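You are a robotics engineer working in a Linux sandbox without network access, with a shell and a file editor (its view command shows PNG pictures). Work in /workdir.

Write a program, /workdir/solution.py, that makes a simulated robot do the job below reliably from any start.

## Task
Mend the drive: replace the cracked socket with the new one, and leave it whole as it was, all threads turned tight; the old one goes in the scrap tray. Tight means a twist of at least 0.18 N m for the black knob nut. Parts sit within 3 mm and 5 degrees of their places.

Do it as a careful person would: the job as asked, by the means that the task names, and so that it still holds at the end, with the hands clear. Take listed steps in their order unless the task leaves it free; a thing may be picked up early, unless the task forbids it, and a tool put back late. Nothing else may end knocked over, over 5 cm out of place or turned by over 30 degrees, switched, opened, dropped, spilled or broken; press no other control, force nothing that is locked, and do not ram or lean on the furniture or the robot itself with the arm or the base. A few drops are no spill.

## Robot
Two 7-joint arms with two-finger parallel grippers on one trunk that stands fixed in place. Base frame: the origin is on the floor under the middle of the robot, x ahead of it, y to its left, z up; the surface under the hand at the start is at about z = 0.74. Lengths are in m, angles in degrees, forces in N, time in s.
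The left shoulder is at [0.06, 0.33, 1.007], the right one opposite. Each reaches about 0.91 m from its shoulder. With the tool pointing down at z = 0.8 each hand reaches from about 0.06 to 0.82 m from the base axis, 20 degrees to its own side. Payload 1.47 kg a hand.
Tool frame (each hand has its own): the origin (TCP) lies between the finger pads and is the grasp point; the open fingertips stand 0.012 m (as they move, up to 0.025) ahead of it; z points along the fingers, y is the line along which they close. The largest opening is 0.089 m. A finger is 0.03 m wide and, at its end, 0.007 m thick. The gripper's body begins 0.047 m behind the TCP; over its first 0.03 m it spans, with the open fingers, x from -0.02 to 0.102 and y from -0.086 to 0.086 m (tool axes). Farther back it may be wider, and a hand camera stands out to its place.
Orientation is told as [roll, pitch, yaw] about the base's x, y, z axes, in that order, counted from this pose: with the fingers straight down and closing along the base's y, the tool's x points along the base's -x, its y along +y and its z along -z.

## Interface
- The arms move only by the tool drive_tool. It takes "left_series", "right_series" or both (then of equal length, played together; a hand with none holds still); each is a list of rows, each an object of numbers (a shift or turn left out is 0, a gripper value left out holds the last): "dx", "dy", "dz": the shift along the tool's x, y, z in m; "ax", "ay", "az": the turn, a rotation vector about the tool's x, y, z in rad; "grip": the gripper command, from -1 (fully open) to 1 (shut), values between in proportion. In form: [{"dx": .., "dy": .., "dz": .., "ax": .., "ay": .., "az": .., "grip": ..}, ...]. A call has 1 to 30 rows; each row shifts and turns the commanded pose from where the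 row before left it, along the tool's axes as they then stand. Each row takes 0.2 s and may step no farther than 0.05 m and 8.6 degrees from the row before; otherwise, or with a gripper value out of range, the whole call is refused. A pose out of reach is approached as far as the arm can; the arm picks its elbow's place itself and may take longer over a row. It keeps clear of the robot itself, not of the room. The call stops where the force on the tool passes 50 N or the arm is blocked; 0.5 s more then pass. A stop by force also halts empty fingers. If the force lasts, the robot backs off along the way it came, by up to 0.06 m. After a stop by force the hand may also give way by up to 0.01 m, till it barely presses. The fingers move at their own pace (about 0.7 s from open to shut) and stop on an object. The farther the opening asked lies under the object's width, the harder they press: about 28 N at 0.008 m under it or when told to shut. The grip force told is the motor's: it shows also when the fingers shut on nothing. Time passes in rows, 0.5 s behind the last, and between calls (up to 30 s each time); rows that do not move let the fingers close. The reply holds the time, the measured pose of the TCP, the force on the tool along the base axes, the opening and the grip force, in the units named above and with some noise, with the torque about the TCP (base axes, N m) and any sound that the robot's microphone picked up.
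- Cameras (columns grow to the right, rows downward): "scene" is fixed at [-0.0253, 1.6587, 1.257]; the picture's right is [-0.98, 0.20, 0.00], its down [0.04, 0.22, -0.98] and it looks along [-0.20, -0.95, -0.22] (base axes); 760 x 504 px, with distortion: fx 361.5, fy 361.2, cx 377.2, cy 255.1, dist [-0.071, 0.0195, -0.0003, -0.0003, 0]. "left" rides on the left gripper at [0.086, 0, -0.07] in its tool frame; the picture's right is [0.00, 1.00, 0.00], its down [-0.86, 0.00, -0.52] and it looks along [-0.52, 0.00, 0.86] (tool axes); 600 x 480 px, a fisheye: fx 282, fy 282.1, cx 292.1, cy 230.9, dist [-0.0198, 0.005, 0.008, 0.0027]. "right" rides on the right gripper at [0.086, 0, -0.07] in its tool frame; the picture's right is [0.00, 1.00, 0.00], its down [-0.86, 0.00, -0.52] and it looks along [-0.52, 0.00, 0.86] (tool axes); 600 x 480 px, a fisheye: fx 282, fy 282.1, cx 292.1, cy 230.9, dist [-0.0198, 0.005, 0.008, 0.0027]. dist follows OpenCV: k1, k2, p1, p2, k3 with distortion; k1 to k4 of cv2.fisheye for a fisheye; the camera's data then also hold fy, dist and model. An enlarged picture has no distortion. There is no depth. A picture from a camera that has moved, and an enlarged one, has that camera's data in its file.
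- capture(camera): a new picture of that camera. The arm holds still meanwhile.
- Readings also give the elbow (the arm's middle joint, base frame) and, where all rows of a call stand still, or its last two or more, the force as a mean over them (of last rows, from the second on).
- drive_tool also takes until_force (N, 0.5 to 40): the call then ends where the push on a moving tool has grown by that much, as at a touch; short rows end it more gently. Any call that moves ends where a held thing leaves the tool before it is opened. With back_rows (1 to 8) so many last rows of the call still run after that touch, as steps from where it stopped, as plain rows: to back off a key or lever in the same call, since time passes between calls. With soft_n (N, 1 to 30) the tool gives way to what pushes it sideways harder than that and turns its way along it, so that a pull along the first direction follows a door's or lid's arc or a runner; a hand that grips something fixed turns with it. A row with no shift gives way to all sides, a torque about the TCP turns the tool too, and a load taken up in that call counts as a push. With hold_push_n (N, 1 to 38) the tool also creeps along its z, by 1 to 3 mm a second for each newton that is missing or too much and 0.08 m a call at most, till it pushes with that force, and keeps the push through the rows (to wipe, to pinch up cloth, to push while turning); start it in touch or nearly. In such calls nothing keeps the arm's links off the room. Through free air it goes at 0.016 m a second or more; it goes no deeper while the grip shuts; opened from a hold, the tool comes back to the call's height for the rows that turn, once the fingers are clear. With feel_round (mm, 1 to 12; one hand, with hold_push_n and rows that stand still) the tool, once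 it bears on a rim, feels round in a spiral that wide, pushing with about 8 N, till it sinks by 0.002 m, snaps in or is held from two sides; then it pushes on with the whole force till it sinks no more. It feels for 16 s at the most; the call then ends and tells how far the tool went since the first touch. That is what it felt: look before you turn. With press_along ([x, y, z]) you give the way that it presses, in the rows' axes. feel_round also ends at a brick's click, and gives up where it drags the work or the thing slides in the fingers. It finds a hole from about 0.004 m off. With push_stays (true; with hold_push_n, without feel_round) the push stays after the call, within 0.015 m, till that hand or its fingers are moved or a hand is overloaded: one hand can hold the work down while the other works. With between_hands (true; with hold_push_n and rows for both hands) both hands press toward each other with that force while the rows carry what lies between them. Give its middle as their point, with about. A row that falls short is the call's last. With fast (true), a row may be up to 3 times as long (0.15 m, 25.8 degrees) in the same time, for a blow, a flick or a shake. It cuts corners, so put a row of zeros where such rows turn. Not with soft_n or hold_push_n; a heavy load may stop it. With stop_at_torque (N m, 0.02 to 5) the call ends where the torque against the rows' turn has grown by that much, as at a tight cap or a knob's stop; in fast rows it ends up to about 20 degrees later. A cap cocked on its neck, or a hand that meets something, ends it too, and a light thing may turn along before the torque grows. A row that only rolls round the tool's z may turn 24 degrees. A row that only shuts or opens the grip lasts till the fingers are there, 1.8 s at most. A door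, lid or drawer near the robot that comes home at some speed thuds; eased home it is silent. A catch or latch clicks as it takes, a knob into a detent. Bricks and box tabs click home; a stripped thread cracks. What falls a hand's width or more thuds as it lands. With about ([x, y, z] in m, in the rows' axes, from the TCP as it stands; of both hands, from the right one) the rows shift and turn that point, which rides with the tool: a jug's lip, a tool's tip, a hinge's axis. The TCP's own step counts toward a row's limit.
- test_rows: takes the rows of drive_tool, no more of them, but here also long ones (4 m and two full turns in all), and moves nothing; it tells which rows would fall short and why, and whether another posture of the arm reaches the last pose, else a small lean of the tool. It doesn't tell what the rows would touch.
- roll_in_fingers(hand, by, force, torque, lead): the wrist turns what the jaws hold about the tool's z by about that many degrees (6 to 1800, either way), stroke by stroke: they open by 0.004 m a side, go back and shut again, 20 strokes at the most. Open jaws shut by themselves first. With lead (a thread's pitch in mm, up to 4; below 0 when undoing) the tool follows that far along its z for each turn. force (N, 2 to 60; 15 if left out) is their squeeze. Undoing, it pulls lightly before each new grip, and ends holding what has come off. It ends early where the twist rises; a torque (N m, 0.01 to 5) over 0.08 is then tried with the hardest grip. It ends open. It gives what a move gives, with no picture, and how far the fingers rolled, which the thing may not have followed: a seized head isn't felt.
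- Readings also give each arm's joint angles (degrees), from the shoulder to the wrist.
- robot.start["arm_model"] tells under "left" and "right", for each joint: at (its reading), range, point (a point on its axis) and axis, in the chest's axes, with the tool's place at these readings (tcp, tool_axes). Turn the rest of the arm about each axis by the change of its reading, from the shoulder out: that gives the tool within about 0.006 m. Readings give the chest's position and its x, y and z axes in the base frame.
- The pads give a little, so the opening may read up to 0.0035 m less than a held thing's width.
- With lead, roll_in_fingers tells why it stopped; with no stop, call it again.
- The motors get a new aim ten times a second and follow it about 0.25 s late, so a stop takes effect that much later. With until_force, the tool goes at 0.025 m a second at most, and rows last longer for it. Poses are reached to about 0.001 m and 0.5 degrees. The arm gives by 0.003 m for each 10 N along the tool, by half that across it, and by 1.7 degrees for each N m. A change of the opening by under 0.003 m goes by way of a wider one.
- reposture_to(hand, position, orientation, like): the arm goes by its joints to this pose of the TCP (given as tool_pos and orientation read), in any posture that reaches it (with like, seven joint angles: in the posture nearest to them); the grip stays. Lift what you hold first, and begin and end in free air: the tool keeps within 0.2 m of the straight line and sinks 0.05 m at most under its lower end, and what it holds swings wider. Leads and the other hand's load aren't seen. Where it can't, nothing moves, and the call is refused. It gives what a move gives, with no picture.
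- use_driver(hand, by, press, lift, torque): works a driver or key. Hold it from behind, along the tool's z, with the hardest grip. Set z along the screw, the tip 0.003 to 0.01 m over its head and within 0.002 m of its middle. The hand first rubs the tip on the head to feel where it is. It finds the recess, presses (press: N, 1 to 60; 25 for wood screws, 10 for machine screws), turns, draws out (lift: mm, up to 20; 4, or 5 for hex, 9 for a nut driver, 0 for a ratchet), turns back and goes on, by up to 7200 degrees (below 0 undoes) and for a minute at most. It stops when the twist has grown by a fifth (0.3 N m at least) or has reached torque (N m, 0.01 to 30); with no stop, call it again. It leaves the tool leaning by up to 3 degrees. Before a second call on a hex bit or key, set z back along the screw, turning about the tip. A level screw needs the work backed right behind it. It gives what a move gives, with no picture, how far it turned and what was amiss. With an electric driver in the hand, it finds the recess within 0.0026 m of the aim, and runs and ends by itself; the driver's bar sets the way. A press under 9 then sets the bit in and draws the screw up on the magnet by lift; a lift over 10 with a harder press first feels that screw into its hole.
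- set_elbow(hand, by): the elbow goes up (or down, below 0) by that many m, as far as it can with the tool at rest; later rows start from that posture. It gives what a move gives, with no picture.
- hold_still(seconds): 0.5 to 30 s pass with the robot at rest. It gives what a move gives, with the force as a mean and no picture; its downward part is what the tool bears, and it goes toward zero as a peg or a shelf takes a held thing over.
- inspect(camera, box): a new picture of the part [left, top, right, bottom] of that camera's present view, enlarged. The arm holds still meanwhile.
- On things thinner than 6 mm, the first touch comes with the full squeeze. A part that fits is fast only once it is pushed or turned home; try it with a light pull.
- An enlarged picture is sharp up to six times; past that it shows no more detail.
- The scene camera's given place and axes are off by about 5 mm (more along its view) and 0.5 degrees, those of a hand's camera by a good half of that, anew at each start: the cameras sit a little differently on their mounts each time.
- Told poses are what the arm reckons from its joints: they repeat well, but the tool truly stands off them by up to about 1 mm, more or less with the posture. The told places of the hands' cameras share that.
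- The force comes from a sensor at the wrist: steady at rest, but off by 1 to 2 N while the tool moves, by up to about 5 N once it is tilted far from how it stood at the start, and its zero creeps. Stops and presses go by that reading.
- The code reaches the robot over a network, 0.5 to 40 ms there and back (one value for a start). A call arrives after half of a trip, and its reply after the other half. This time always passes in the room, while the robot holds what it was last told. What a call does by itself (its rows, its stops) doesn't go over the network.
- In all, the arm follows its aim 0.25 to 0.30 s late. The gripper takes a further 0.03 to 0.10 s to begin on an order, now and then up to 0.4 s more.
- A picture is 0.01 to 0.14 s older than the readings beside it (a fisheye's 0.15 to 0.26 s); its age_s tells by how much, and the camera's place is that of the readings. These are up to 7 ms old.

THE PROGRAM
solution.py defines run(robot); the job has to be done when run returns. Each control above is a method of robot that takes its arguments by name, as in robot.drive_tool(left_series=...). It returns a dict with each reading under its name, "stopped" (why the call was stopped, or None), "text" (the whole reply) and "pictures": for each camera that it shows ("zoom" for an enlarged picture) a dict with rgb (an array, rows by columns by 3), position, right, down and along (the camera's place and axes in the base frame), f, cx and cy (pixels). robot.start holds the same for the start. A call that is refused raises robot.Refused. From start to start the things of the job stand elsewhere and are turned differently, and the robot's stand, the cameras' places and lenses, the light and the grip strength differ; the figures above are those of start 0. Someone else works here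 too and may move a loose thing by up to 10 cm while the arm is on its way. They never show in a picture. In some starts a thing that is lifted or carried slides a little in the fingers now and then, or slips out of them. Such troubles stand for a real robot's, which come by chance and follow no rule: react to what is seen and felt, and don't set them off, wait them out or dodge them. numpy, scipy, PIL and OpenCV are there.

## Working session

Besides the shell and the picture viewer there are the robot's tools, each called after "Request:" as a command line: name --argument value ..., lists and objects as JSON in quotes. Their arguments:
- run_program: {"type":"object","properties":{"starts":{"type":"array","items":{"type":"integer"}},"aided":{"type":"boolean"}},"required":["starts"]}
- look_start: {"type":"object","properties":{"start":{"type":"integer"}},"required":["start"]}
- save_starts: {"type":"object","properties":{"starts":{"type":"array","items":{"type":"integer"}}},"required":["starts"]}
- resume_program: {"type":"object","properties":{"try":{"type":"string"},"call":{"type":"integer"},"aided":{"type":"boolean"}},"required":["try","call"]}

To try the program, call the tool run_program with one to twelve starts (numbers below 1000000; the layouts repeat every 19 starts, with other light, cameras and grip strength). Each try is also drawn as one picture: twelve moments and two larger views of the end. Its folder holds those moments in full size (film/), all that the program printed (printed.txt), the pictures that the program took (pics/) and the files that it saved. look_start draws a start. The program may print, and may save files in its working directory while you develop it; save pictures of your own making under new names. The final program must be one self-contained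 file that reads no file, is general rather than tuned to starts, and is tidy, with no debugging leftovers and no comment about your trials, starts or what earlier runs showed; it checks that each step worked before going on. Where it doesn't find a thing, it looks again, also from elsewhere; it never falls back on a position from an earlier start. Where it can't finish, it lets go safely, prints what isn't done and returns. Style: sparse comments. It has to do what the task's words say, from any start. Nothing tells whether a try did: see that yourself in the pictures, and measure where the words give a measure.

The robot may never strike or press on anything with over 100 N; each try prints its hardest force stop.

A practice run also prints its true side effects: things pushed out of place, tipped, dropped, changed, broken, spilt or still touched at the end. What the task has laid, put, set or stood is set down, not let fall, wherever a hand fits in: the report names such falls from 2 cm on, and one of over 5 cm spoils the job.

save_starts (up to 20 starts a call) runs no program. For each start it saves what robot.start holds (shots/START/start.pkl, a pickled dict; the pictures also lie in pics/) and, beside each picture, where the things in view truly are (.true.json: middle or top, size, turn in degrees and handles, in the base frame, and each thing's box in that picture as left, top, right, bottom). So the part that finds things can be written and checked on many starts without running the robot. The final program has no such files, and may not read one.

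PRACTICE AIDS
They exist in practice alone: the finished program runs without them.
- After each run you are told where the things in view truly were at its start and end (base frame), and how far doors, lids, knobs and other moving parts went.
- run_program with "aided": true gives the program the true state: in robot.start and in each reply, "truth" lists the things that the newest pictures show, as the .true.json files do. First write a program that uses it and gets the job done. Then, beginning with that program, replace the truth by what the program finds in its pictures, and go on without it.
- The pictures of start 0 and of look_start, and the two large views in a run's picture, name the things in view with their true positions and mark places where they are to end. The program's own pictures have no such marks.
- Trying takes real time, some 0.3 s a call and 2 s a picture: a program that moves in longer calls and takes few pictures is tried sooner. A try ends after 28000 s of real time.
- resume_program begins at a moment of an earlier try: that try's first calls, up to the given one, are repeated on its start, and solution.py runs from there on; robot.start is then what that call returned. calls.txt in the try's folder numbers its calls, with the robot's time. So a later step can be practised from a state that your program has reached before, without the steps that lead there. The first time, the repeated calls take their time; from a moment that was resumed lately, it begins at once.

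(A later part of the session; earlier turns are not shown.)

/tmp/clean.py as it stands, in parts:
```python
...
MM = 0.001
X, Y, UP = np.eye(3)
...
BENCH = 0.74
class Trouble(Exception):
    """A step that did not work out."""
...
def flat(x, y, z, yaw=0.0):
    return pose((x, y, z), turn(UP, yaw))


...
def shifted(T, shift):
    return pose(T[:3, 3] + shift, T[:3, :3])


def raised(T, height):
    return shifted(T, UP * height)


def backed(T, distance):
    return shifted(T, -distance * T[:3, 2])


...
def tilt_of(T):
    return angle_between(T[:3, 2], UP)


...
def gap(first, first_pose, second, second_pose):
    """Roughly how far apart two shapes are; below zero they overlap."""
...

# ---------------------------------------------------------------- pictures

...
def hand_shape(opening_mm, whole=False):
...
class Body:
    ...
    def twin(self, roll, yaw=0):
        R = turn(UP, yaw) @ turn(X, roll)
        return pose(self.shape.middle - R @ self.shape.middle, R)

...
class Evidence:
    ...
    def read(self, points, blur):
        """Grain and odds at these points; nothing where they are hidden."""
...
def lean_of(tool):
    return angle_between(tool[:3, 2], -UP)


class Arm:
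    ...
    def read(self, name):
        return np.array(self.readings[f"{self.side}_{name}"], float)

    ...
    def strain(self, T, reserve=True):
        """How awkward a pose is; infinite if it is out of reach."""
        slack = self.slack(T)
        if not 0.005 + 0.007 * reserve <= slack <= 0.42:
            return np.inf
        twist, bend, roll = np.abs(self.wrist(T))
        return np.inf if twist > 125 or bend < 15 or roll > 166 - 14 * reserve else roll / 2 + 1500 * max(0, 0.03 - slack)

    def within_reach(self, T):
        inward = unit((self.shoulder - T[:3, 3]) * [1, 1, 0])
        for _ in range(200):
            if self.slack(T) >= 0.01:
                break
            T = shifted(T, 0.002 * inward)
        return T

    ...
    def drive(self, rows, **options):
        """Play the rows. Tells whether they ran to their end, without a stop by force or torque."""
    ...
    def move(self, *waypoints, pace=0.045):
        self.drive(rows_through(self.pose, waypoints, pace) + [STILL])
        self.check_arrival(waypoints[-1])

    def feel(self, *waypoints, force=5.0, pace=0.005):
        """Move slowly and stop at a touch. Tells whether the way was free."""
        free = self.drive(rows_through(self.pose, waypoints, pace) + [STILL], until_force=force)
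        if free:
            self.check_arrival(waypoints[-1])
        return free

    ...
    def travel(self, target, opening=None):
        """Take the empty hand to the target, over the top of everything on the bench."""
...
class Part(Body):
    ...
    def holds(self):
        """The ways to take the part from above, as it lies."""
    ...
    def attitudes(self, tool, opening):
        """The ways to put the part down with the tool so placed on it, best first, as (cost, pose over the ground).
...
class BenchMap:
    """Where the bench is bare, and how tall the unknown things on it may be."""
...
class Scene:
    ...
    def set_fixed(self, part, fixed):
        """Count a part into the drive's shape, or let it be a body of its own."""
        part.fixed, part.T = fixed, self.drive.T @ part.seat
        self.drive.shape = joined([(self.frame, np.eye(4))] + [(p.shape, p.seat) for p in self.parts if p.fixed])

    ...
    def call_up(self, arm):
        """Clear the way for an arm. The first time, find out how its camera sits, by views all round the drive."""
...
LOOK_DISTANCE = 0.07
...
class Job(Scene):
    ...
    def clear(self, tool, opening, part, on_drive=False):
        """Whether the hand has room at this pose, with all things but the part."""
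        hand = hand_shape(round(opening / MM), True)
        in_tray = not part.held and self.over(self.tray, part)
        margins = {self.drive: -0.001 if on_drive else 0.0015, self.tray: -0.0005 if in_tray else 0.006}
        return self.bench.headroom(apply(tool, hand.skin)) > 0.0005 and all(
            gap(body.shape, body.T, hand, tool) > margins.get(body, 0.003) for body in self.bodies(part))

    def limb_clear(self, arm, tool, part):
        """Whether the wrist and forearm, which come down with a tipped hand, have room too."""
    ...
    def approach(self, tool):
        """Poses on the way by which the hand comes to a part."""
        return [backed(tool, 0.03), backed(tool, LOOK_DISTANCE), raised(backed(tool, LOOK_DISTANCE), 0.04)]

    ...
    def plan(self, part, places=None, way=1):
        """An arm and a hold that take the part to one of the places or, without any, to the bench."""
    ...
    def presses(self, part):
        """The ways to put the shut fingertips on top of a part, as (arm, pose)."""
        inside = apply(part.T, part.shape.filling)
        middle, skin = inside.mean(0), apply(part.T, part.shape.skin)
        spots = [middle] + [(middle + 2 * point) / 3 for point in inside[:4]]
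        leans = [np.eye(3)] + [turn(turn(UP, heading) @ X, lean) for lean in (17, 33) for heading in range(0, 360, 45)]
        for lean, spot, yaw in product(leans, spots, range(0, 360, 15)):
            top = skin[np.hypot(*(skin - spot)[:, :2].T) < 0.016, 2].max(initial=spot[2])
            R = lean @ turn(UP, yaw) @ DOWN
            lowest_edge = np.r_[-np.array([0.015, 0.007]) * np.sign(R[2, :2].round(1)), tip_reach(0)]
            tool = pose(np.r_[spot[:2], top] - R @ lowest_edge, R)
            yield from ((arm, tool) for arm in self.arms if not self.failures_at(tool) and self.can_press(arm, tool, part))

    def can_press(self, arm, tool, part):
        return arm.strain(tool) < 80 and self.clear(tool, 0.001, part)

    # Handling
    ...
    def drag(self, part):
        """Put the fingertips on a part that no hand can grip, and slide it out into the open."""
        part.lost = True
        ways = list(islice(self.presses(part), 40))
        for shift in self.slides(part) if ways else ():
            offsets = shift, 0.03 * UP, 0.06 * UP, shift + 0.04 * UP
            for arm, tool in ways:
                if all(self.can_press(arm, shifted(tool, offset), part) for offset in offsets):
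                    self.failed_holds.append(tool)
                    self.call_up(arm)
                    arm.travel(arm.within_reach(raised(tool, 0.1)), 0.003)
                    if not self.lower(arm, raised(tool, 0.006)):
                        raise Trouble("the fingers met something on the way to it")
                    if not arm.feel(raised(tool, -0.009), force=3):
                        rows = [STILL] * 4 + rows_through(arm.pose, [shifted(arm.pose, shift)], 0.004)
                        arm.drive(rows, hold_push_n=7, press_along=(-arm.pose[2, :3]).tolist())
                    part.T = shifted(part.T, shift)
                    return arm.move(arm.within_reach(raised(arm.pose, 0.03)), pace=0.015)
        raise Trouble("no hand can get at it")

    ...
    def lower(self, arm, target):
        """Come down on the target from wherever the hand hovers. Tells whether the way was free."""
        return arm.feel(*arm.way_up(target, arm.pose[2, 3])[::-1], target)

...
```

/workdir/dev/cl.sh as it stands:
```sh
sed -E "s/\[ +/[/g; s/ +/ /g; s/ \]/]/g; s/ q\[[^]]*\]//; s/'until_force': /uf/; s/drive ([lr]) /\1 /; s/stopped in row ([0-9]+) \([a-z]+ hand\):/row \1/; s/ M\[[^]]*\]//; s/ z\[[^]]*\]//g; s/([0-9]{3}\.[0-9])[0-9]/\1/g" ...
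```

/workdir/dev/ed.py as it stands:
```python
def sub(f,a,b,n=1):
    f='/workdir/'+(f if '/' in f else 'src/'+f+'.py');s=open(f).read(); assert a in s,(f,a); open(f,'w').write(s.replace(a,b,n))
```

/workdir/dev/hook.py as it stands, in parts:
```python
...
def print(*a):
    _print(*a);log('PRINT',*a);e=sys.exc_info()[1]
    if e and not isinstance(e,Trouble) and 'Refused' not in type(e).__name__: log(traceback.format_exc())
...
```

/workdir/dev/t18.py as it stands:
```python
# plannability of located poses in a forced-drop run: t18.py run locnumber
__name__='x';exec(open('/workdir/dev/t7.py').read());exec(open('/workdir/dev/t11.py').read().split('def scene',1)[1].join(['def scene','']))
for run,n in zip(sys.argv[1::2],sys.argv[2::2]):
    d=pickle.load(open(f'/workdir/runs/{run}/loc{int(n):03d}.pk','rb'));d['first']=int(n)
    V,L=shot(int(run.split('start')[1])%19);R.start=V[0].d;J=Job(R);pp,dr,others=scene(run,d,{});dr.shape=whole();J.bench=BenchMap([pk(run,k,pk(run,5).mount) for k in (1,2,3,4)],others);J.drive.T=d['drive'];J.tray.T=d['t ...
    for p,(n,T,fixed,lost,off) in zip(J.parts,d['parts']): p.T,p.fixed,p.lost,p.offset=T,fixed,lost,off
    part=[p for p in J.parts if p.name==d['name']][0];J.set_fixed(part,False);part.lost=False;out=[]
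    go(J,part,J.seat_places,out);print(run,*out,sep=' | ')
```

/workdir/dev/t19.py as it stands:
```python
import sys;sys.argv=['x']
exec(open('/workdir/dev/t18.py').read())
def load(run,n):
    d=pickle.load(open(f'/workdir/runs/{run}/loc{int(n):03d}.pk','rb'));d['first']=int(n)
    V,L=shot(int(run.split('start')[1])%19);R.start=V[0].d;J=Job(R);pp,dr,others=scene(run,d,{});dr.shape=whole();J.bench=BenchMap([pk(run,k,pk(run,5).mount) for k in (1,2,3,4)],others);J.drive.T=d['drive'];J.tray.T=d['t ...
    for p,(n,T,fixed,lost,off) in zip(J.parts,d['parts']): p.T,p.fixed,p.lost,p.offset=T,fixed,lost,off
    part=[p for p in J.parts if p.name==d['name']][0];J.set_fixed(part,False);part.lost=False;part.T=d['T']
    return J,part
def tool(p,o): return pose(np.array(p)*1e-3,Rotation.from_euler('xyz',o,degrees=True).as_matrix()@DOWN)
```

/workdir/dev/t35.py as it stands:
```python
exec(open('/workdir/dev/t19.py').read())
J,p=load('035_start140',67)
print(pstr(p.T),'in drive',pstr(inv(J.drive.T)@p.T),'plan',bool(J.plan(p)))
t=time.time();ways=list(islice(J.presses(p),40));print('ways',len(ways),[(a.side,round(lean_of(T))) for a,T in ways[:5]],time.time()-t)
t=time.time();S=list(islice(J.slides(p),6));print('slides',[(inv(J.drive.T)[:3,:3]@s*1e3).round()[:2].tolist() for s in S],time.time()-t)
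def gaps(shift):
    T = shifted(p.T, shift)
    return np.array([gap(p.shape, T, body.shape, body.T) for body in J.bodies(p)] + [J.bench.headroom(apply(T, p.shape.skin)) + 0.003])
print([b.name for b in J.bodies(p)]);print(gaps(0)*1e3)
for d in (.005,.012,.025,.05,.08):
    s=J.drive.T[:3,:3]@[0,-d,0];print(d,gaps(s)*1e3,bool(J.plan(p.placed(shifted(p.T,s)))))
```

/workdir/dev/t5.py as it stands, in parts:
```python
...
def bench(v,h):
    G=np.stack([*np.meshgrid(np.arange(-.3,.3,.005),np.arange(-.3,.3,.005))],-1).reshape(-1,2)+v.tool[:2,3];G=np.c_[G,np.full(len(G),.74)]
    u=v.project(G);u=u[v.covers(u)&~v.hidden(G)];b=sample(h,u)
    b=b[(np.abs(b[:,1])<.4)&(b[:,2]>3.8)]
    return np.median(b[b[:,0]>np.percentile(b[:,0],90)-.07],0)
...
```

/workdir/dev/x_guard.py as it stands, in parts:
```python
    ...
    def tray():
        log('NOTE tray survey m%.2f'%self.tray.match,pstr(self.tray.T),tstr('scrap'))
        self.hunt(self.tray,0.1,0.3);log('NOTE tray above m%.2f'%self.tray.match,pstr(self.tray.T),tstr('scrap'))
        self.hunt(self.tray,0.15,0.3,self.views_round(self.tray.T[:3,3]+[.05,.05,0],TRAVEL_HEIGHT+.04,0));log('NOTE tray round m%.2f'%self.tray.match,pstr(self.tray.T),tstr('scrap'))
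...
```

```bash
cd /workdir; python3 - <<'EOF'
exec(open('/workdir/dev/ed.py').read())
sub('i_job','''            offsets = shift, 0.03 * UP, 0.06 * UP, shift + 0.04 * UP
            for arm, tool in ways:
                if all(self.can_press(arm, shifted(tool, offset), part) for offset in offsets):
                    self.failed_holds.append(tool)
                    self.call_up(arm)
                    arm.travel(arm.within_reach(raised(tool, 0.1)), 0.003)
                    if not self.lower(arm, raised(tool, 0.006)):
                        raise Trouble("the fingers met something on the way to it")
''','''            for arm, tool in ways:
                if self.can_press(arm, shifted(tool, shift), part):
                    self.failed_holds.append(tool)
                    self.call_up(arm)
                    arm.travel(arm.within_reach(backed(tool, LOOK_DISTANCE)), 0.003)
                    if not arm.feel(arm.within_reach(backed(tool, 0.03)), raised(backed(tool, 0.004), 0.003)):
                        raise Trouble("the fingers met something on the way to it")
''')
sub('i_job','''                    return arm.move(arm.within_reach(raised(arm.pose, 0.03)), pace=0.015)
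''','''                    return arm.move(*map(arm.within_reach, self.approach(arm.pose)), pace=0.015)
''')
sub('i_job','''        return arm.strain(tool) < 80 and self.clear(tool, 0.001, part)
''','''        return (arm.strain(tool) < 80 and all(self.clear(at, 0.001, part) for at in [tool] + self.approach(tool))
                and self.limb_clear(arm, tool, part))
''')
sub('i_job','for lean in (17, 33) for heading','for lean in (17, 33, 47) for heading')
EOF
awk 'length>128{print FILENAME": "FNR}' src/*; python3 dev/t35.py | head -3; grep -l "resume\|base64" dev/* 2>/dev/null; sed -n 338,350p runs/035_start140/calls.txt | cut -c1-120; cat dev/build.sh
```

```text
[537.86 221.75 752.23] yaw 35.15 tilt 3.83 in drive [ 10.58 -60.93  12.1 ] yaw -173.19 tilt 3.87 plan False
ways 40 [('left', 33), ('left', 33), ('left', 33), ('left', 33), ('left', 33)] 10.734092473983765
slides [[-31.0, -39.0], [-16.0, -47.0], [1.0, -50.0], [18.0, -46.0], [33.0, -37.0], [44.0, -24.0]] 21.56044912338257
338 608.9 s reposture_to
339 610.0 s drive_tool
340 610.3 s capture
341 613.2 s reposture_to
342 614.4 s drive_tool
343 614.6 s capture
344 646.4 s reposture_to
345 648.3 s drive_tool
346 648.6 s capture
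347 651.6 s reposture_to
348 652.7 s drive_tool
349 653.0 s capture
350 655.9 s reposture_to
cd /workdir; cat src/[a-z]_*.py > /tmp/clean.py; if [ "$1" = clean ]; then cp /tmp/clean.py solution.py; else cat /tmp/clean.py dev/hook.py $1 > solution.py; fi; python3 -c "import ast;ast.parse(open('solution.py').read())"; wc -l solution.py
```

```bash
cd /workdir; cat > dev/mkresume.py <<'EOF'
# mkresume.py run loc : writes dev/x_resume.py, which goes on with fitting the located part
import sys;A=sys.argv[1:]
exec(open('/workdir/dev/t19.py').read())
import base64,zlib
J,p=load(A[0],A[1]);st={k:v for k,v in R.start.items() if k!='truth'}
st['pictures']={k:{**v,'rgb':np.zeros_like(v['rgb'])} for k,v in st['pictures'].items()}
S=dict(start=st,bench=J.bench.__dict__,mount=pk(A[0],5).mount,drive=J.drive.T,tray=J.tray.T,parts=[(q.T,q.fixed) for q in J.parts],k=J.parts.index(p))
open('/workdir/dev/x_resume.py','w').write('''
import base64,zlib
S=pickle.loads(zlib.decompress(base64.b64decode(%r)))
_init=Job.__init__
def init(self,robot):
    now=robot.start;robot.start=S['start'];_init(self,robot);self.arms[0].readings.update(now)
    self.arms[0].mount[:]=S['mount'];self.arms[0].calibrated=True;self.bench=BenchMap.__new__(BenchMap);self.bench.__dict__.update(S['bench'])
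    self.drive.T,self.tray.T=S['drive'],S['tray']
    for q,(T,fixed) in zip(self.parts,S['parts']): self.set_fixed(q,fixed);q.T=T
Job.__init__=init
def steps(self):
    p=self.parts[S['k']];p.lost=True
    yield 'on',partial(self.carry,p,self.seat_places,self.install)
Job.steps=steps
_time=time.time;T0-=3300
'''%base64.b64encode(zlib.compress(pickle.dumps(S))))
EOF
python3 dev/mkresume.py 035_start140 67; ls -la dev/x_resume.py; bash dev/build.sh dev/x_resume.py
```

```text
-rw-r--r-- 1 agent agent 66149 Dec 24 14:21 dev/x_resume.py
2049 solution.py
```

Request:
resume_program --try "035_start140" --call 342 --aided true

```text
start 140: the program ran to its end; ended at 634 s after 12 calls; force stops 0; side effects: none; picture: runs/036_start140/film.png
truly, at the start (base frame, m): drive frame middle [0.574, 0.179, 0.805], turned -152.0 degrees; new socket middle [0.449, -0.222, 0.752], turned -54.0 degrees; keeper block middle [0.535, 0.15, 0.846], turned -152.0 degrees; drive motor middle [0.595, 0.2, 0.816], turned -152.0 degrees; pulley guard middle [0.577, 0.173, 0.872], turned -152.0 degrees; tension spring pack middle [0.53, 0.202, 0.864], turned -152.0 degrees; black knob nut middle [0.669, 0.223, 0.873], turned -152.0 degrees; black knob nut middle [0.484, 0.123, 0.873], turned -152.0 degrees; cracked socket middle [0.551, 0.159, 0.828], turned -152.0 degrees; scrap tray top [0.665, -0.208, 0.744], turned -79.0 degrees; scrap tray middle [0.665, -0.208, 0.752], turned -82.0 degrees
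truly, at the end (base frame, m): drive frame middle [0.574, 0.179, 0.805], turned -152.0 degrees; new socket middle [0.449, -0.222, 0.752], turned -54.0 degrees; keeper block middle [0.534, 0.151, 0.846], turned -152.0 degrees; drive motor middle [0.595, 0.2, 0.816], turned -153.0 degrees; pulley guard middle [0.536, 0.549, 0.754], turned 179.0 degrees; tension spring pack middle [0.537, 0.221, 0.759], turned 34.0 degrees; black knob nut middle [0.731, 0.325, 0.75], turned -62.0 degrees; black knob nut middle [0.536, 0.009, 0.75], turned 120.0 degrees; cracked socket middle [0.551, 0.16, 0.828], turned -151.0 degrees; scrap tray top [0.665, -0.208, 0.744], turned -79.0 degrees
Stopped: dev time limit. Not done: on.
Traceback (most recent call last):
  File "solution.py", line 2032, in run
    try: _run(Spy(robot))
         ~~~~^^^^^^^^^^^^
  File "solution.py", line 1931, in run
    job.stand_clear()
    ~~~~~~~~~~~~~~~^^
  File "solution.py", line 1686, in stand_clear
    self.recover()
    ~~~~~~~~~~~~^^
  File "solution.py", line 2026, in g
    return f(self,*a,**k)
  File "solution.py", line 1675, in recover
    arm.move(arm.within_reach(backed(arm.pose, 0.03)), pace=0.015)
    ~~~~~~~~^^^^^^^^^^^^^^^^^^^^^^^^^^^^^^^^^^^^^^^^^^^^^^^^^^^^^^
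  File "solution.py", line 980, in move
    self.drive(rows_through(self.pose, waypoints, pace) + [STILL])
    ~~~~~~~~~~^^^^^^^^^^^^^^^^^^^^^^^^^^^^^^^^^^^^^^^^^^^^^^^^^^^^
  File "solution.py", line 971, in drive
    self.call(self.robot.drive_tool, **{f"{self.side}_series": rows[first:first + 30]}, **options)
    ~~~~~~~~~^^^^^^^^^^^^^^^^^^^^^^^^^^^^^^^^^^^^^^^^^^^^^^^^^^^^^^^^^^^^^^^^^^^^^^^^^^^^^^^^^^^^^
  File "solution.py", line 955, in call
    reply = control(**arguments)
  File "solution.py", line 1963, in f
    if time.time()-T0>4200: raise TimeoutError('dev time limit')
                            ^^^^^^^^^^^^^^^^^^^^^^^^^^^^^^^^^^^^
TimeoutError: dev time limit
```

```bash
cd /workdir; cat runs/036_start140/log.txt | bash dev/cl.sh 150 | head -30; ls -la --time-style=full-iso runs/036_start140/ | head -20
```

```text
> carry spring pack (real 4164)
 c1 repos l t616 n0 p[533.6 241.2 1019.8] o[0. -0.1 -78.] F[0. -0.2 -0.2] w74.8 
 c2 l t617 n3 p[533.6 241.9 1020.] o[0. 0.1 -77.5] F[0.2 -0.22 -0.2] w74.8 
 c4 repos l t620 n0 p[557.1 217.4 1020.3] o[0. -0.1 167.4] F[0.1 -0.5 -0.2] w74.8 
 c5 l t621 n3 p[557.9 217.5 1020.] o[0. -0.1 166.9] F[0.17 -0.22 -0.19] w74.8 
 c7 repos l t624 n0 p[525.6 205.4 1020.3] o[-0.1 -0.1 52.3] F[0.3 0.1 -0.3] w74.8 
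 c8 l t626 n3 p[525.2 206.6 1020.] o[-0.1 0. 52.4] F[0.18 -0.21 -0.12] w74.8 
 search [1, 2, 3] s1.14 [537.4 222.0 767.1] y30.5 t173.2; s1.14 [536.4 224.1 753.8] y34.8 t14.3; 5s
 c10 repos l t632 n0 p[527.7 208.8 980.1] o[0. 0. 52.4] F[0.1 -0.3 -0.7] w74.8 
 c11 l t633 n4 p[527.5 208.9 927.5] o[0. 0. 52.9] F[0.6 0. 0.] w74.8 
PRINT Stopped: dev time limit. Not done: on.
Traceback (most recent call last):
 File "solution.py", line 1925, in run
 step()
 ~~~~^^
 File "solution.py", line 2026, in g
 return f(self,*a,**k)
 File "solution.py", line 1641, in carry
 if part.lost and not self.locate(part):
 ~~~~~~~~~~~^^^^^^
 File "solution.py", line 2024, in g
 r=f(self,*a,**k);log('NOTE located',r,a[0].name,pstr(a[0].T),'m%.2f'%a[0].match,tstr(a[0].name),'loc%03d'%NV[0]);return r
 File "solution.py", line 1309, in locate
 views = self.views_round(spot, min(height, TRAVEL_HEIGHT), roll, frame)
 File "solution.py", line 1283, in views_round
 return [self.view_from(arm, point, height, roll, points) for roll in rolls]
 ~~~~~~~~~~~~~~^^^^^^^^^^^^^^^^^^^^^^^^^^^^^^^^^^
 File "solution.py", line 1276, in view_from
 arm.travel(arm.within_reach(shifted(tool, 0.02 * tool[:3, 0])), max(arm.width, 0.075))
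 ~~~~~~~~~~^^^^^^^^^^^^^^^^^^^^^^^^^^^^^^^^^^^^^^^^^^^^^^^^^^^^^^^^^^^^^^^^^^^^^^^^^^^^
total 2100
drwxr-xr-x   4 agent agent    4096 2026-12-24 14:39:00.413221027 +0000 .
drwxr-xr-x 131 agent agent    4096 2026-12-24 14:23:20.837181397 +0000 ..
-rw-r--r--   1 agent agent    7872 1970-01-01 00:00:00.000000000 +0000 calls.txt
drwxr-xr-x   2 agent agent    4096 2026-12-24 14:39:00.405221027 +0000 film
-rw-r--r--   1 agent agent 1449086 1970-01-01 00:00:00.000000000 +0000 film.png
-rw-r--r--   1 agent agent    3222 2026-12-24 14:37:45.628847835 +0000 loc001.pk
-rw-r--r--   1 agent agent    4518 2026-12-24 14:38:22.909219445 +0000 log.txt
drwxr-xr-x   2 agent agent    4096 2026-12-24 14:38:22.886505894 +0000 pics
-rw-r--r--   1 agent agent    1262 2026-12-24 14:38:22.905219445 +0000 printed.txt
-rw-r--r--   1 agent agent  171562 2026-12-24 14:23:20.855886692 +0000 solution.py
-rw-r--r--   1 agent agent  116026 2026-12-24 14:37:53.576601870 +0000 v001.pk
-rw-r--r--   1 agent agent  114514 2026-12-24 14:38:01.203139175 +0000 v002.pk
-rw-r--r--   1 agent agent  118103 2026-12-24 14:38:08.473358955 +0000 v003.pk
-rw-r--r--   1 agent agent  134513 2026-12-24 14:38:22.903650476 +0000 v004.pk
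```

```bash
cd /workdir; sed -i "s/^_time=time.time;T0-=3300//; s/    now=robot.start;robot.start/    globals()['T0']=time.time()-3650;now=robot.start;robot.start/" dev/mkresume.py dev/x_resume.py; tail -12 dev/x_resume.py | cut -c1-160; bash dev/build.sh dev/x_resume.py
```

```text
_init=Job.__init__
def init(self,robot):
    globals()['T0']=time.time()-3650;now=robot.start;robot.start=S['start'];_init(self,robot);self.arms[0].readings.update(now)
    self.arms[0].mount[:]=S['mount'];self.arms[0].calibrated=True;self.bench=BenchMap.__new__(BenchMap);self.bench.__dict__.update(S['bench'])
    self.drive.T,self.tray.T=S['drive'],S['tray']
    for q,(T,fixed) in zip(self.parts,S['parts']): self.set_fixed(q,fixed);q.T=T
Job.__init__=init
def steps(self):
    p=self.parts[S['k']];p.lost=True
    yield 'on',partial(self.carry,p,self.seat_places,self.install)
Job.steps=steps

2049 solution.py
```

Request:
resume_program --try "035_start140" --call 342 --aided true

```text
start 140: the program ran to its end; ended at 946 s after 187 calls; force stops 0; side effects: none; picture: runs/037_start140/film.png
truly, at the start (base frame, m): drive frame middle [0.574, 0.179, 0.805], turned -152.0 degrees; new socket middle [0.449, -0.222, 0.752], turned -54.0 degrees; keeper block middle [0.535, 0.15, 0.846], turned -152.0 degrees; drive motor middle [0.595, 0.2, 0.816], turned -152.0 degrees; pulley guard middle [0.577, 0.173, 0.872], turned -152.0 degrees; tension spring pack middle [0.53, 0.202, 0.864], turned -152.0 degrees; black knob nut middle [0.669, 0.223, 0.873], turned -152.0 degrees; black knob nut middle [0.484, 0.123, 0.873], turned -152.0 degrees; cracked socket middle [0.551, 0.159, 0.828], turned -152.0 degrees; scrap tray top [0.665, -0.208, 0.744],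 turned -79.0 degrees; scrap tray middle [0.665, -0.208, 0.752], turned -82.0 degrees
truly, at the end (base frame, m): drive frame middle [0.574, 0.179, 0.805], turned -152.0 degrees; new socket middle [0.449, -0.222, 0.752], turned -54.0 degrees; keeper block middle [0.534, 0.151, 0.846], turned -152.0 degrees; drive motor middle [0.595, 0.2, 0.816], turned -153.0 degrees; pulley guard middle [0.536, 0.549, 0.754], turned 179.0 degrees; tension spring pack middle [0.491, 0.288, 0.747], turned 2.0 degrees; black knob nut middle [0.731, 0.325, 0.75], turned -62.0 degrees; black knob nut middle [0.536, 0.009, 0.75], turned 120.0 degrees; cracked socket middle [0.551, 0.16, 0.828], turned -151.0 degrees; scrap tray top [0.665, -0.208, 0.744], turned -79.0 degrees
spring pack: it does not snap in with this side up
Stopped: dev time limit. Not done: on.
Traceback (most recent call last):
  File "solution.py", line 2032, in run
    try: _run(Spy(robot))
         ~~~~^^^^^^^^^^^^
  File "solution.py", line 1931, in run
    job.stand_clear()
    ~~~~~~~~~~~~~~~^^
  File "solution.py", line 1686, in stand_clear
    self.recover()
    ~~~~~~~~~~~~^^
  File "solution.py", line 2026, in g
    return f(self,*a,**k)
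  File "solution.py", line 1675, in recover
    arm.move(arm.within_reach(backed(arm.pose, 0.03)), pace=0.015)
    ~~~~~~~~^^^^^^^^^^^^^^^^^^^^^^^^^^^^^^^^^^^^^^^^^^^^^^^^^^^^^^
  File "solution.py", line 980, in move
    self.drive(rows_through(self.pose, waypoints, pace) + [STILL])
    ~~~~~~~~~~^^^^^^^^^^^^^^^^^^^^^^^^^^^^^^^^^^^^^^^^^^^^^^^^^^^^
  File "solution.py", line 971, in drive
    self.call(self.robot.drive_tool, **{f"{self.side}_series": rows[first:first + 30]}, **options)
    ~~~~~~~~~^^^^^^^^^^^^^^^^^^^^^^^^^^^^^^^^^^^^^^^^^^^^^^^^^^^^^^^^^^^^^^^^^^^^^^^^^^^^^^^^^^^^^
  File "solution.py", line 955, in call
    reply = control(**arguments)
  File "solution.py", line 1963, in f
    if time.time()-T0>4200: raise TimeoutError('dev time limit')
                            ^^^^^^^^^^^^^^^^^^^^^^^^^^^^^^^^^^^^
TimeoutError: dev time limit
```

```bash
cd /workdir; grep -n "NOTE\|^>\|PRINT" runs/037_start140/log.txt | cut -c1-170 | head -60; awk '/^> drag/{f=1} f{print; n++} n>11{exit}' runs/037_start140/log.txt | bash dev/cl.sh 170
```

```text
1:> carry spring pack   (real 3650)
19:NOTE located True spring pack [537.75 221.72 752.84] y34.5 t1.7 m0.76 {[0.537, 0.221, 0.759] y34.0 t90 z[0.752, 0.766]} loc006
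20:> make_room spring pack (real 3714)
21:> drag spring pack (real 3714)
50:NOTE located True spring pack [529.49 260.85 741.96] y-2.6 t2.2 m0.72 {[0.53, 0.26, 0.747] y-3.0 t180 z[0.74, 0.754]} loc012
51:> pick left spring pack lean 19 w61 (real 3845)
67:> park left  (real 3872)
78:> pick left spring pack lean 0 w12 (real 3893)
93:> install left spring pack  (real 3914)
103:> push_home left   (real 3934)
112:> push_home left   (real 3951)
116:PRINT spring pack: it does not snap in with this side up
117:> recover  (real 3962)
119:> park left  (real 3964)
130:> take_stock  spring pack (real 3992)
131:> pick left spring pack lean 0 w12 (real 3992)
142:> park left  (real 4010)
152:> pick left spring pack lean 0 w12 (real 4029)
162:> park left  (real 4045)
173:> pick left spring pack lean 0 w12 (real 4063)
185:> park left  (real 4079)
196:> pick left spring pack lean 0 w12 (real 4097)
208:> park left  (real 4114)
218:> pick left spring pack lean 0 w12 (real 4132)
228:> park left  (real 4148)
238:> pick left spring pack lean 0 w12 (real 4165)
249:> park left  (real 4182)
260:> pick left spring pack lean 0 w12 (real 4200)
261:PRINT Stopped: dev time limit. Not done: on.
295:> recover (real 4200)
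> drag spring pack (real 3714)
 c21 l t679 n3 p[535.7 243.7 980.1] o[-0.3 -0.3 -77.4] F[0.3 -0.3 -0.1] w74.8 
 c22 repos l t682 n0 p[545.8 273.7 980.2] o[24.4 -22.7 -139.8] F[-0.5 -0.6 0.5] w74.8 
 c23 l t683 n1 p[545.9 273.7 980.2] o[24.4 -22.7 -139.8] F[-0.64 -0.73 0.46] w2.0 
 c24 l t685 n5 p[545.7 271.7 854.4] o[25.1 -22.8 -140.2] F[-0.4 -0.6 0.7] w2.0 
 c25 l t688 n14 {uf5.0} p[546.2 238.4 802.6] o[24.6 -22.5 -140.] F[-0.4 -0.4 0.5] w2.0 
 c26 l t690 n5 {uf3} p[546.4 236.1 792.2] o[24.6 -22.5 -140.] F[-0.8 -0.5 1.1] w2.0 row 5 TOUCH 
TRUE MOVED tension spring pack [538. 221. 759. 33. 90.] [530. 260. 747. -3. 180.]
 c27 l t693 n17 {'hold_push_n': 7} p[554.9 286.1 774.2] o[24.6 -22.5 -140.] F[-0.4 -0.4 0.3] w2.0 
 c28 l t696 n9 p[554.6 323.9 873.1] o[24.6 -22.4 -140.] F[-0.3 -0.3 0.3] w2.0 
 c29 l t697 n4 p[554.6 323.8 980.5] o[24.6 -22.4 -139.9] F[-0.5 -0.8 0.5] w2.0 
 c30 repos l t700 n0 p[539.8 289.7 1020.1] o[-0.1 0.1 -71.8] F[0.3 -0.2 -0.3] w2.0 
```

```bash
cd /workdir; sed -n 116,175p runs/037_start140/log.txt | bash dev/cl.sh 170
```

```text
PRINT spring pack: it does not snap in with this side up
> recover (real 3962)
 c93 l t810 n5 {uf15} p[530.5 203.4 915.3] o[-0.3 0.2 29.4] F[0.3 -0.1 0.1] w11.2 
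> park left (real 3964)
 c94 l t816 n21 p[489.3 288.6 923.8] o[0. 0.4 179.5] F[0.4 -0.2 -0.4] w11.2 
 fit [24] spring pack m0.91 [0.24 -7.11 20.38] r[-89.9 0.3 179.9] d[-0.24 -0.06 0.17 -0.01 -0.01 -0.08] | 
 true {[0.491, 0.288, 0.903] y-1.0 t180}
 held True [0.24 -7.11 20.38] r[-89.9 0.3 179.9] d[-0.24 -0.06 0.17 -0.01 -0.01 -0.08]
 c96 l t823 n30 {uf5.0} p[490.4 287.8 787.1] o[0. 0.4 179.4] F[0.3 0. 0.1] w11.2 
 c97 l t824 n4 {uf5.0} p[490.4 287.5 773.5] o[0. 0.4 179.4] F[0.2 -0.3 -0.1] w11.2 
 c98 l t826 n15 {uf3} p[490.7 287.5 768.] o[0. 0.4 179.4] F[0.8 -0.2 -0.3] w11.2 row 5 TOUCH 
 c99 l t827 n1 p[490.7 287.5 768.] o[0. 0.4 179.4] F[0.59 -0.09 0.] w28.0 
 c100 l t829 n6 p[489.9 287.3 838.1] o[-0.3 0.2 179.] F[0.8 -0.6 -0.1] w28.0 
 fit [25] spring pack m0.87 [491.2 294.7 747.1] y-0.4 t90.0 d[0.11 0.14 -0.43 0.06 0.39 0.33] | 
> take_stock spring pack (real 3992)
> pick left spring pack lean 0 w12 (real 3992)
 c102 l t830 n2 p[491.1 288.2 837.9] o[0.3 0. 180.] F[0.5 -0.1 -0.5] w28.0 
 fit [26] spring pack m0.85 [490.9 294.7 747.1] y-0.0 t89.6 d[-0.31 0.01 -0.07 -0.37 0.06 0.46] | 
 c104 l t834 n16 {uf5.0} p[491.2 287.6 767.2] o[0.3 -0.1 -179.6] F[0.2 -0.5 -0.2] w28.0 
 fit [27] spring pack m0.89 [490.6 294.9 747.3] y-0.2 t89.6 d[-0.34 0.18 0.2 -0.04 0.13 -0.05] | 
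 c106 l t836 n2 p[490.9 288.9 767.8] o[0.3 0. -179.6] F[0.4 -0.5 -0.2] w28.0 
 c107 l t837 n1 p[490.9 288.8 767.8] o[0.3 0. -179.6] F[0.36 -0.37 -0.11] w11.2 
 c108 l t838 n5 {uf15} p[490.6 288.8 783.2] o[0.3 0. -179.6] F[0.4 -0.5 -0.2] w11.2 
 fit [28] spring pack m0.90 [-0.35 -6.61 20.76] r[-89.9 0.4 179.2] d[-0.11 -0.36 0.12 -0.01 -0.09 -0.89] | 
 true {[0.491, 0.289, 0.763] y1.0 t180}
 held True [-0.35 -6.61 20.76] r[-89.9 0.4 179.2] d[-0.11 -0.36 0.12 -0.01 -0.09 -0.89]
> park left (real 4010)
 c110 l t841 n3 p[490.5 288.5 808.1] o[-0.2 0.3 -179.6] F[0.6 0.1 -0.3] w11.2 
 fit [29] spring pack m0.91 [-0.73 -6.73 20.67] r[-89.9 0.4 179.1] d[-0.38 -0.12 -0.08 -0.01 0.03 -0.15] | 
 true {[0.491, 0.289, 0.788] y0.0 t179}
 held True [-0.73 -6.73 20.67] r[-89.9 0.4 179.1] d[-0.38 -0.12 -0.08 -0.01 0.03 -0.15]
 c112 l t845 n10 {uf5.0} p[490.7 288.6 772.5] o[-0.2 0.4 179.9] F[0.3 0. -0.5] w11.2 
 c113 l t846 n14 {uf3} p[490.9 288.5 767.7] o[-0.2 0.3 179.8] F[0.3 -0.2 0.2] w11.2 row 5 TOUCH 
 c114 l t847 n1 p[490.9 288.5 767.7] o[-0.2 0.3 -179.6] F[0.28 -0.25 -0.03] w28.0 
 c115 l t849 n6 p[490.7 288.3 837.8] o[-0.2 0.4 179.8] F[0.1 -0.2 -0.3] w28.0 
 fit [30] spring pack m0.86 [490.6 295.4 746.7] y0.1 t89.9 d[0.32 0.14 -0.32 -0.14 0.36 -0.18] | 
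> pick left spring pack lean 0 w12 (real 4029)
 c117 l t850 n2 p[490.7 288.5 837.6] o[0.4 -0.1 -179.6] F[0.2 -0.5 -0.1] w28.0 
 fit [31] spring pack m0.86 [490.7 295.3 746.8] y-0.1 t89.8 d[0.12 -0.07 0.07 -0.08 0.25 0.01] | 
 c119 l t855 n16 {uf5.0} p[490.6 289. 767.2] o[-0.1 -0.2 -179.7] F[0.1 -0.4 0.1] w28.0 
 fit [32] spring pack m0.90 [490.1 295.6 747.] y-0.2 t89.9 d[-0.55 0.29 0.2 0. -0.02 -0.06] | 
 c121 l t856 n1 p[490.6 289. 767.3] o[-0.1 -0.2 -179.7] F[0.37 -0.22 -0.08] w11.2 
 c122 l t858 n5 {uf15} p[490.5 289.4 782.3] o[-0.1 -0.2 -179.7] F[0.5 -0.6 -0.5] w11.2 
 fit [33] spring pack m0.91 [-0.39 -6.7 20.65] r[-89.8 0.5 179.4] d[-0.09 -0.08 0.14 0.01 0.04 -0.3] | 
 true {[0.492, 0.289, 0.762] y0.0 t180}
 held True [-0.39 -6.7 20.65] r[-89.8 0.5 179.4] d[-0.09 -0.08 0.14 0.01 0.04 -0.3]
> park left (real 4045)
 c124 l t860 n3 p[490.9 287.4 809.6] o[-0.2 0.4 -179.6] F[0. -0.3 -0.4] w11.2 
 fit [34] spring pack m0.88 [-0.42 -6.68 20.67] r[-89.8 0.3 179.4] d[-0.03 0.03 0.02 0.01 0.12 -0.07] | 
 true {[0.492, 0.288, 0.789] y0.0 t179}
 held True [-0.42 -6.68 20.67] r[-89.8 0.3 179.4] d[-0.03 0.03 0.02 0.01 0.12 -0.07]
 c126 l t864 n10 {uf5.0} p[490.3 288.7 772.3] o[-0.1 0.4 -179.6] F[0.5 -0.2 -0.4] w11.2 
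 c127 l t865 n14 {uf3} p[490.4 288.5 767.5] o[-0.1 0.4 -179.6] F[0.5 -0.3 0.1] w11.2 row 5 TOUCH 
 c128 l t866 n1 p[490.4 288.5 767.4] o[-0.2 0.4 -179.6] F[0.42 -0.26 -0.05] w28.0 
 c129 l t868 n6 p[489.6 288.8 838.1] o[-0.2 0.5 -179.6] F[0.3 -0.1 -0.5] w28.0 
 fit [35] spring pack m0.86 [490.7 295.2 746.6] y0.1 t89.7 d[0.68 0.06 -0.22 -0.21 0.59 -0.41] | 
 true {[0.492, 0.289, 0.747] y0.0 t180}
> pick left spring pack lean 0 w12 (real 4063)
 c131 l t870 n2 p[490.7 289.1 836.9] o[0.4 0. -179.6] F[0.3 -0.3 0.3] w28.0 
 fit [36] spring pack m0.84 [490.6 295.4 746.7] y0.1 t89.7 d[-0.09 0.2 0.1 0.02 -0.02 -0.] | 
```

```bash
cd /workdir; cat > dev/t36.py <<'EOF'
exec(open('/workdir/dev/t19.py').read())
J,p=load('035_start140',67)
for yaw in (0,180,30,60,90):
  for roll in (90,):
    p.T=flat(.491,.289,BENCH,yaw)@p.twin(roll);arm,h=J.plan(p);T=p.T@h.tool
    print(yaw,roll,'plan lean %.0f w%.0f'%(lean_of(T),h.width*1e3),[(round(c),round(tilt_of(A))) for c,A in p.attitudes(h.tool,h.opening)[:3]])
    if yaw in(0,):
        for h in p.holds():
            T=p.T@h.tool;c=p.attitudes(h.tool,h.opening)[0][0]
            if c<300:
                a=J.arms[0];print('   lean %.0f w%.0f op%.0f att %.0f cost %.0f strain %.0f'%(lean_of(T),h.width*1e3,h.opening*1e3,c,h.cost,a.strain(T)),(T[:3,2]).round(2),[J.clear(t,h.opening,p) for t in [T]+J.approach(T)],gap(p.shape, np.eye(4), hand_shape(round(h.opening / MM), True), h.tool)>0)
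EOF
python3 dev/t36.py
```

```text
0 90 plan lean 0 w12 [(300, 90), (300, 90), (300, 90)]
   lean 0 w12 op18 att 290 cost 400 strain 3 [ 0. -0. -1.] [True, True, True, True] True
   lean 5 w12 op18 att 272 cost 440 strain 3 [ 0.09 -0.   -1.  ] [True, True, True, True] True
   lean 5 w12 op18 att 272 cost 440 strain 2 [-0.09 -0.   -1.  ] [True, True, True, True] True
   lean 9 w12 op28 att 287 cost 72 strain inf [ 0.16 -0.   -0.99] [True, True, True, True] True
   lean 9 w12 op18 att 256 cost 472 strain inf [ 0.16 -0.   -0.99] [True, True, True, True] True
   lean 9 w12 op28 att 287 cost 72 strain 2 [-0.16 -0.   -0.99] [True, True, True, True] True
   lean 9 w12 op18 att 256 cost 472 strain 2 [-0.16 -0.   -0.99] [True, True, True, True] True
   lean 13 w12 op28 att 272 cost 104 strain inf [ 0.22 -0.   -0.97] [True, True, True, True] True
   lean 13 w12 op18 att 242 cost 504 strain inf [ 0.22 -0.   -0.97] [True, True, True, True] True
   lean 13 w12 op28 att 272 cost 104 strain 2 [-0.22 -0.   -0.97] [True, True, True, True] True
   lean 13 w12 op18 att 242 cost 504 strain 2 [-0.22 -0.   -0.97] [True, True, True, True] True
   lean 19 w12 op28 att 251 cost 152 strain inf [ 0.33 -0.   -0.95] [True, True, True, True] True
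   lean 19 w12 op18 att 220 cost 552 strain inf [ 0.33 -0.   -0.95] [True, True, True, True] True
   lean 19 w12 op28 att 251 cost 152 strain 2 [-0.33 -0.   -0.95] [True, True, True, True] True
   lean 19 w12 op18 att 220 cost 552 strain 2 [-0.33 -0.   -0.95] [True, True, True, True] True
   lean 30 w12 op28 att 217 cost 240 strain inf [ 0.5  -0.   -0.87] [True, True, True, True] True
   lean 30 w12 op18 att 186 cost 640 strain inf [ 0.5  -0.   -0.87] [True, True, True, True] True
   lean 30 w12 op28 att 217 cost 240 strain 2 [-0.5  -0.   -0.87] [True, False, True, True] True
   lean 30 w12 op18 att 186 cost 640 strain 2 [-0.5  -0.   -0.87] [True, False, True, True] True
   lean 0 w12 op18 att 290 cost 400 strain inf [ 0. -0. -1.] [True, True, True, True] True
   lean 5 w12 op18 att 272 cost 440 strain inf [-0.09 -0.   -1.  ] [True, True, True, True] True
   lean 5 w12 op18 att 272 cost 440 strain inf [ 0.09 -0.   -1.  ] [True, True, True, True] True
   lean 9 w12 op28 att 287 cost 72 strain inf [-0.16 -0.   -0.99] [True, True, True, True] True
   lean 9 w12 op18 att 256 cost 472 strain inf [-0.16 -0.   -0.99] [True, True, True, True] True
   lean 9 w12 op28 att 287 cost 72 strain inf [ 0.16 -0.   -0.99] [True, True, True, True] True
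   lean 9 w12 op18 att 256 cost 472 strain inf [ 0.16 -0.   -0.99] [True, True, True, True] True
   lean 13 w12 op28 att 272 cost 104 strain inf [-0.22 -0.   -0.97] [True, True, True, True] True
   lean 13 w12 op18 att 242 cost 504 strain inf [-0.22 -0.   -0.97] [True, True, True, True] True
   lean 13 w12 op28 att 272 cost 104 strain inf [ 0.22 -0.   -0.97] [True, True, True, True] True
   lean 13 w12 op18 att 242 cost 504 strain inf [ 0.22 -0.   -0.97] [True, True, True, True] True
   lean 19 w12 op28 att 251 cost 152 strain inf [-0.33 -0.   -0.95] [True, True, True, True] True
   lean 19 w12 op18 att 220 cost 552 strain inf [-0.33 -0.   -0.95] [True, True, True, True] True
   lean 19 w12 op28 att 251 cost 152 strain inf [ 0.33 -0.   -0.95] [True, True, True, True] True
   lean 19 w12 op18 att 220 cost 552 strain inf [ 0.33 -0.   -0.95] [True, True, True, True] True
   lean 30 w12 op28 att 217 cost 240 strain inf [-0.5  -0.   -0.87] [True, False, True, True] True
   lean 30 w12 op18 att 186 cost 640 strain inf [-0.5  -0.   -0.87] [True, False, True, True] True
   lean 30 w12 op28 att 217 cost 240 strain inf [ 0.5  -0.   -0.87] [True, True, True, True] True
   lean 30 w12 op18 att 186 cost 640 strain inf [ 0.5  -0.   -0.87] [True, True, True, True] True
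   lean 0 w61 op73 att 232 cost 100 strain 42 [ 0.  0. -1.] [False, False, True, True] True
   lean 0 w61 op67 att 239 cost 500 strain 42 [ 0.  0. -1.] [False, False, True, True] True
   lean 5 w61 op73 att 198 cost 140 strain 37 [ 0.    0.09 -1.  ] [False, False, True, True] True
   lean 5 w61 op67 att 205 cost 540 strain 37 [ 0.    0.09 -1.  ] [False, False, True, True] True
   lean 9 w61 op73 att 171 cost 172 strain 34 [ 0.    0.16 -0.99] [False, False, True, True] True
   lean 9 w61 op67 att 179 cost 572 strain 34 [ 0.    0.16 -0.99] [False, False, True, True] True
   lean 13 w61 op73 att 147 cost 204 strain 30 [ 0.    0.22 -0.97] [False, False, True, True] True
   lean 13 w61 op67 att 154 cost 604 strain 30 [ 0.    0.22 -0.97] [False, False, True, True] True
   lean 19 w61 op73 att 113 cost 252 strain 26 [ 0.    0.33 -0.95] [False, False, False, True] True
   lean 19 w61 op67 att 120 cost 652 strain 26 [ 0.    0.33 -0.95] [False, False, False, True] True
   lean 30 w61 op73 att 72 cost 340 strain 21 [ 0.    0.5  -0.87] [False, False, False, False] True
   lean 30 w61 op67 att 80 cost 740 strain 21 [ 0.    0.5  -0.87] [False, False, False, False] True
180 90 plan lean 30 w61 [(72, 0), (72, 0), (72, 0)]
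30 90 plan lean 30 w12 [(217, 29), (262, 26), (303, 90)]
60 90 plan lean 30 w12 [(217, 29), (262, 26), (303, 90)]
90 90 plan lean 13 w61 [(147, 13), (157, 16), (189, 25)]
```

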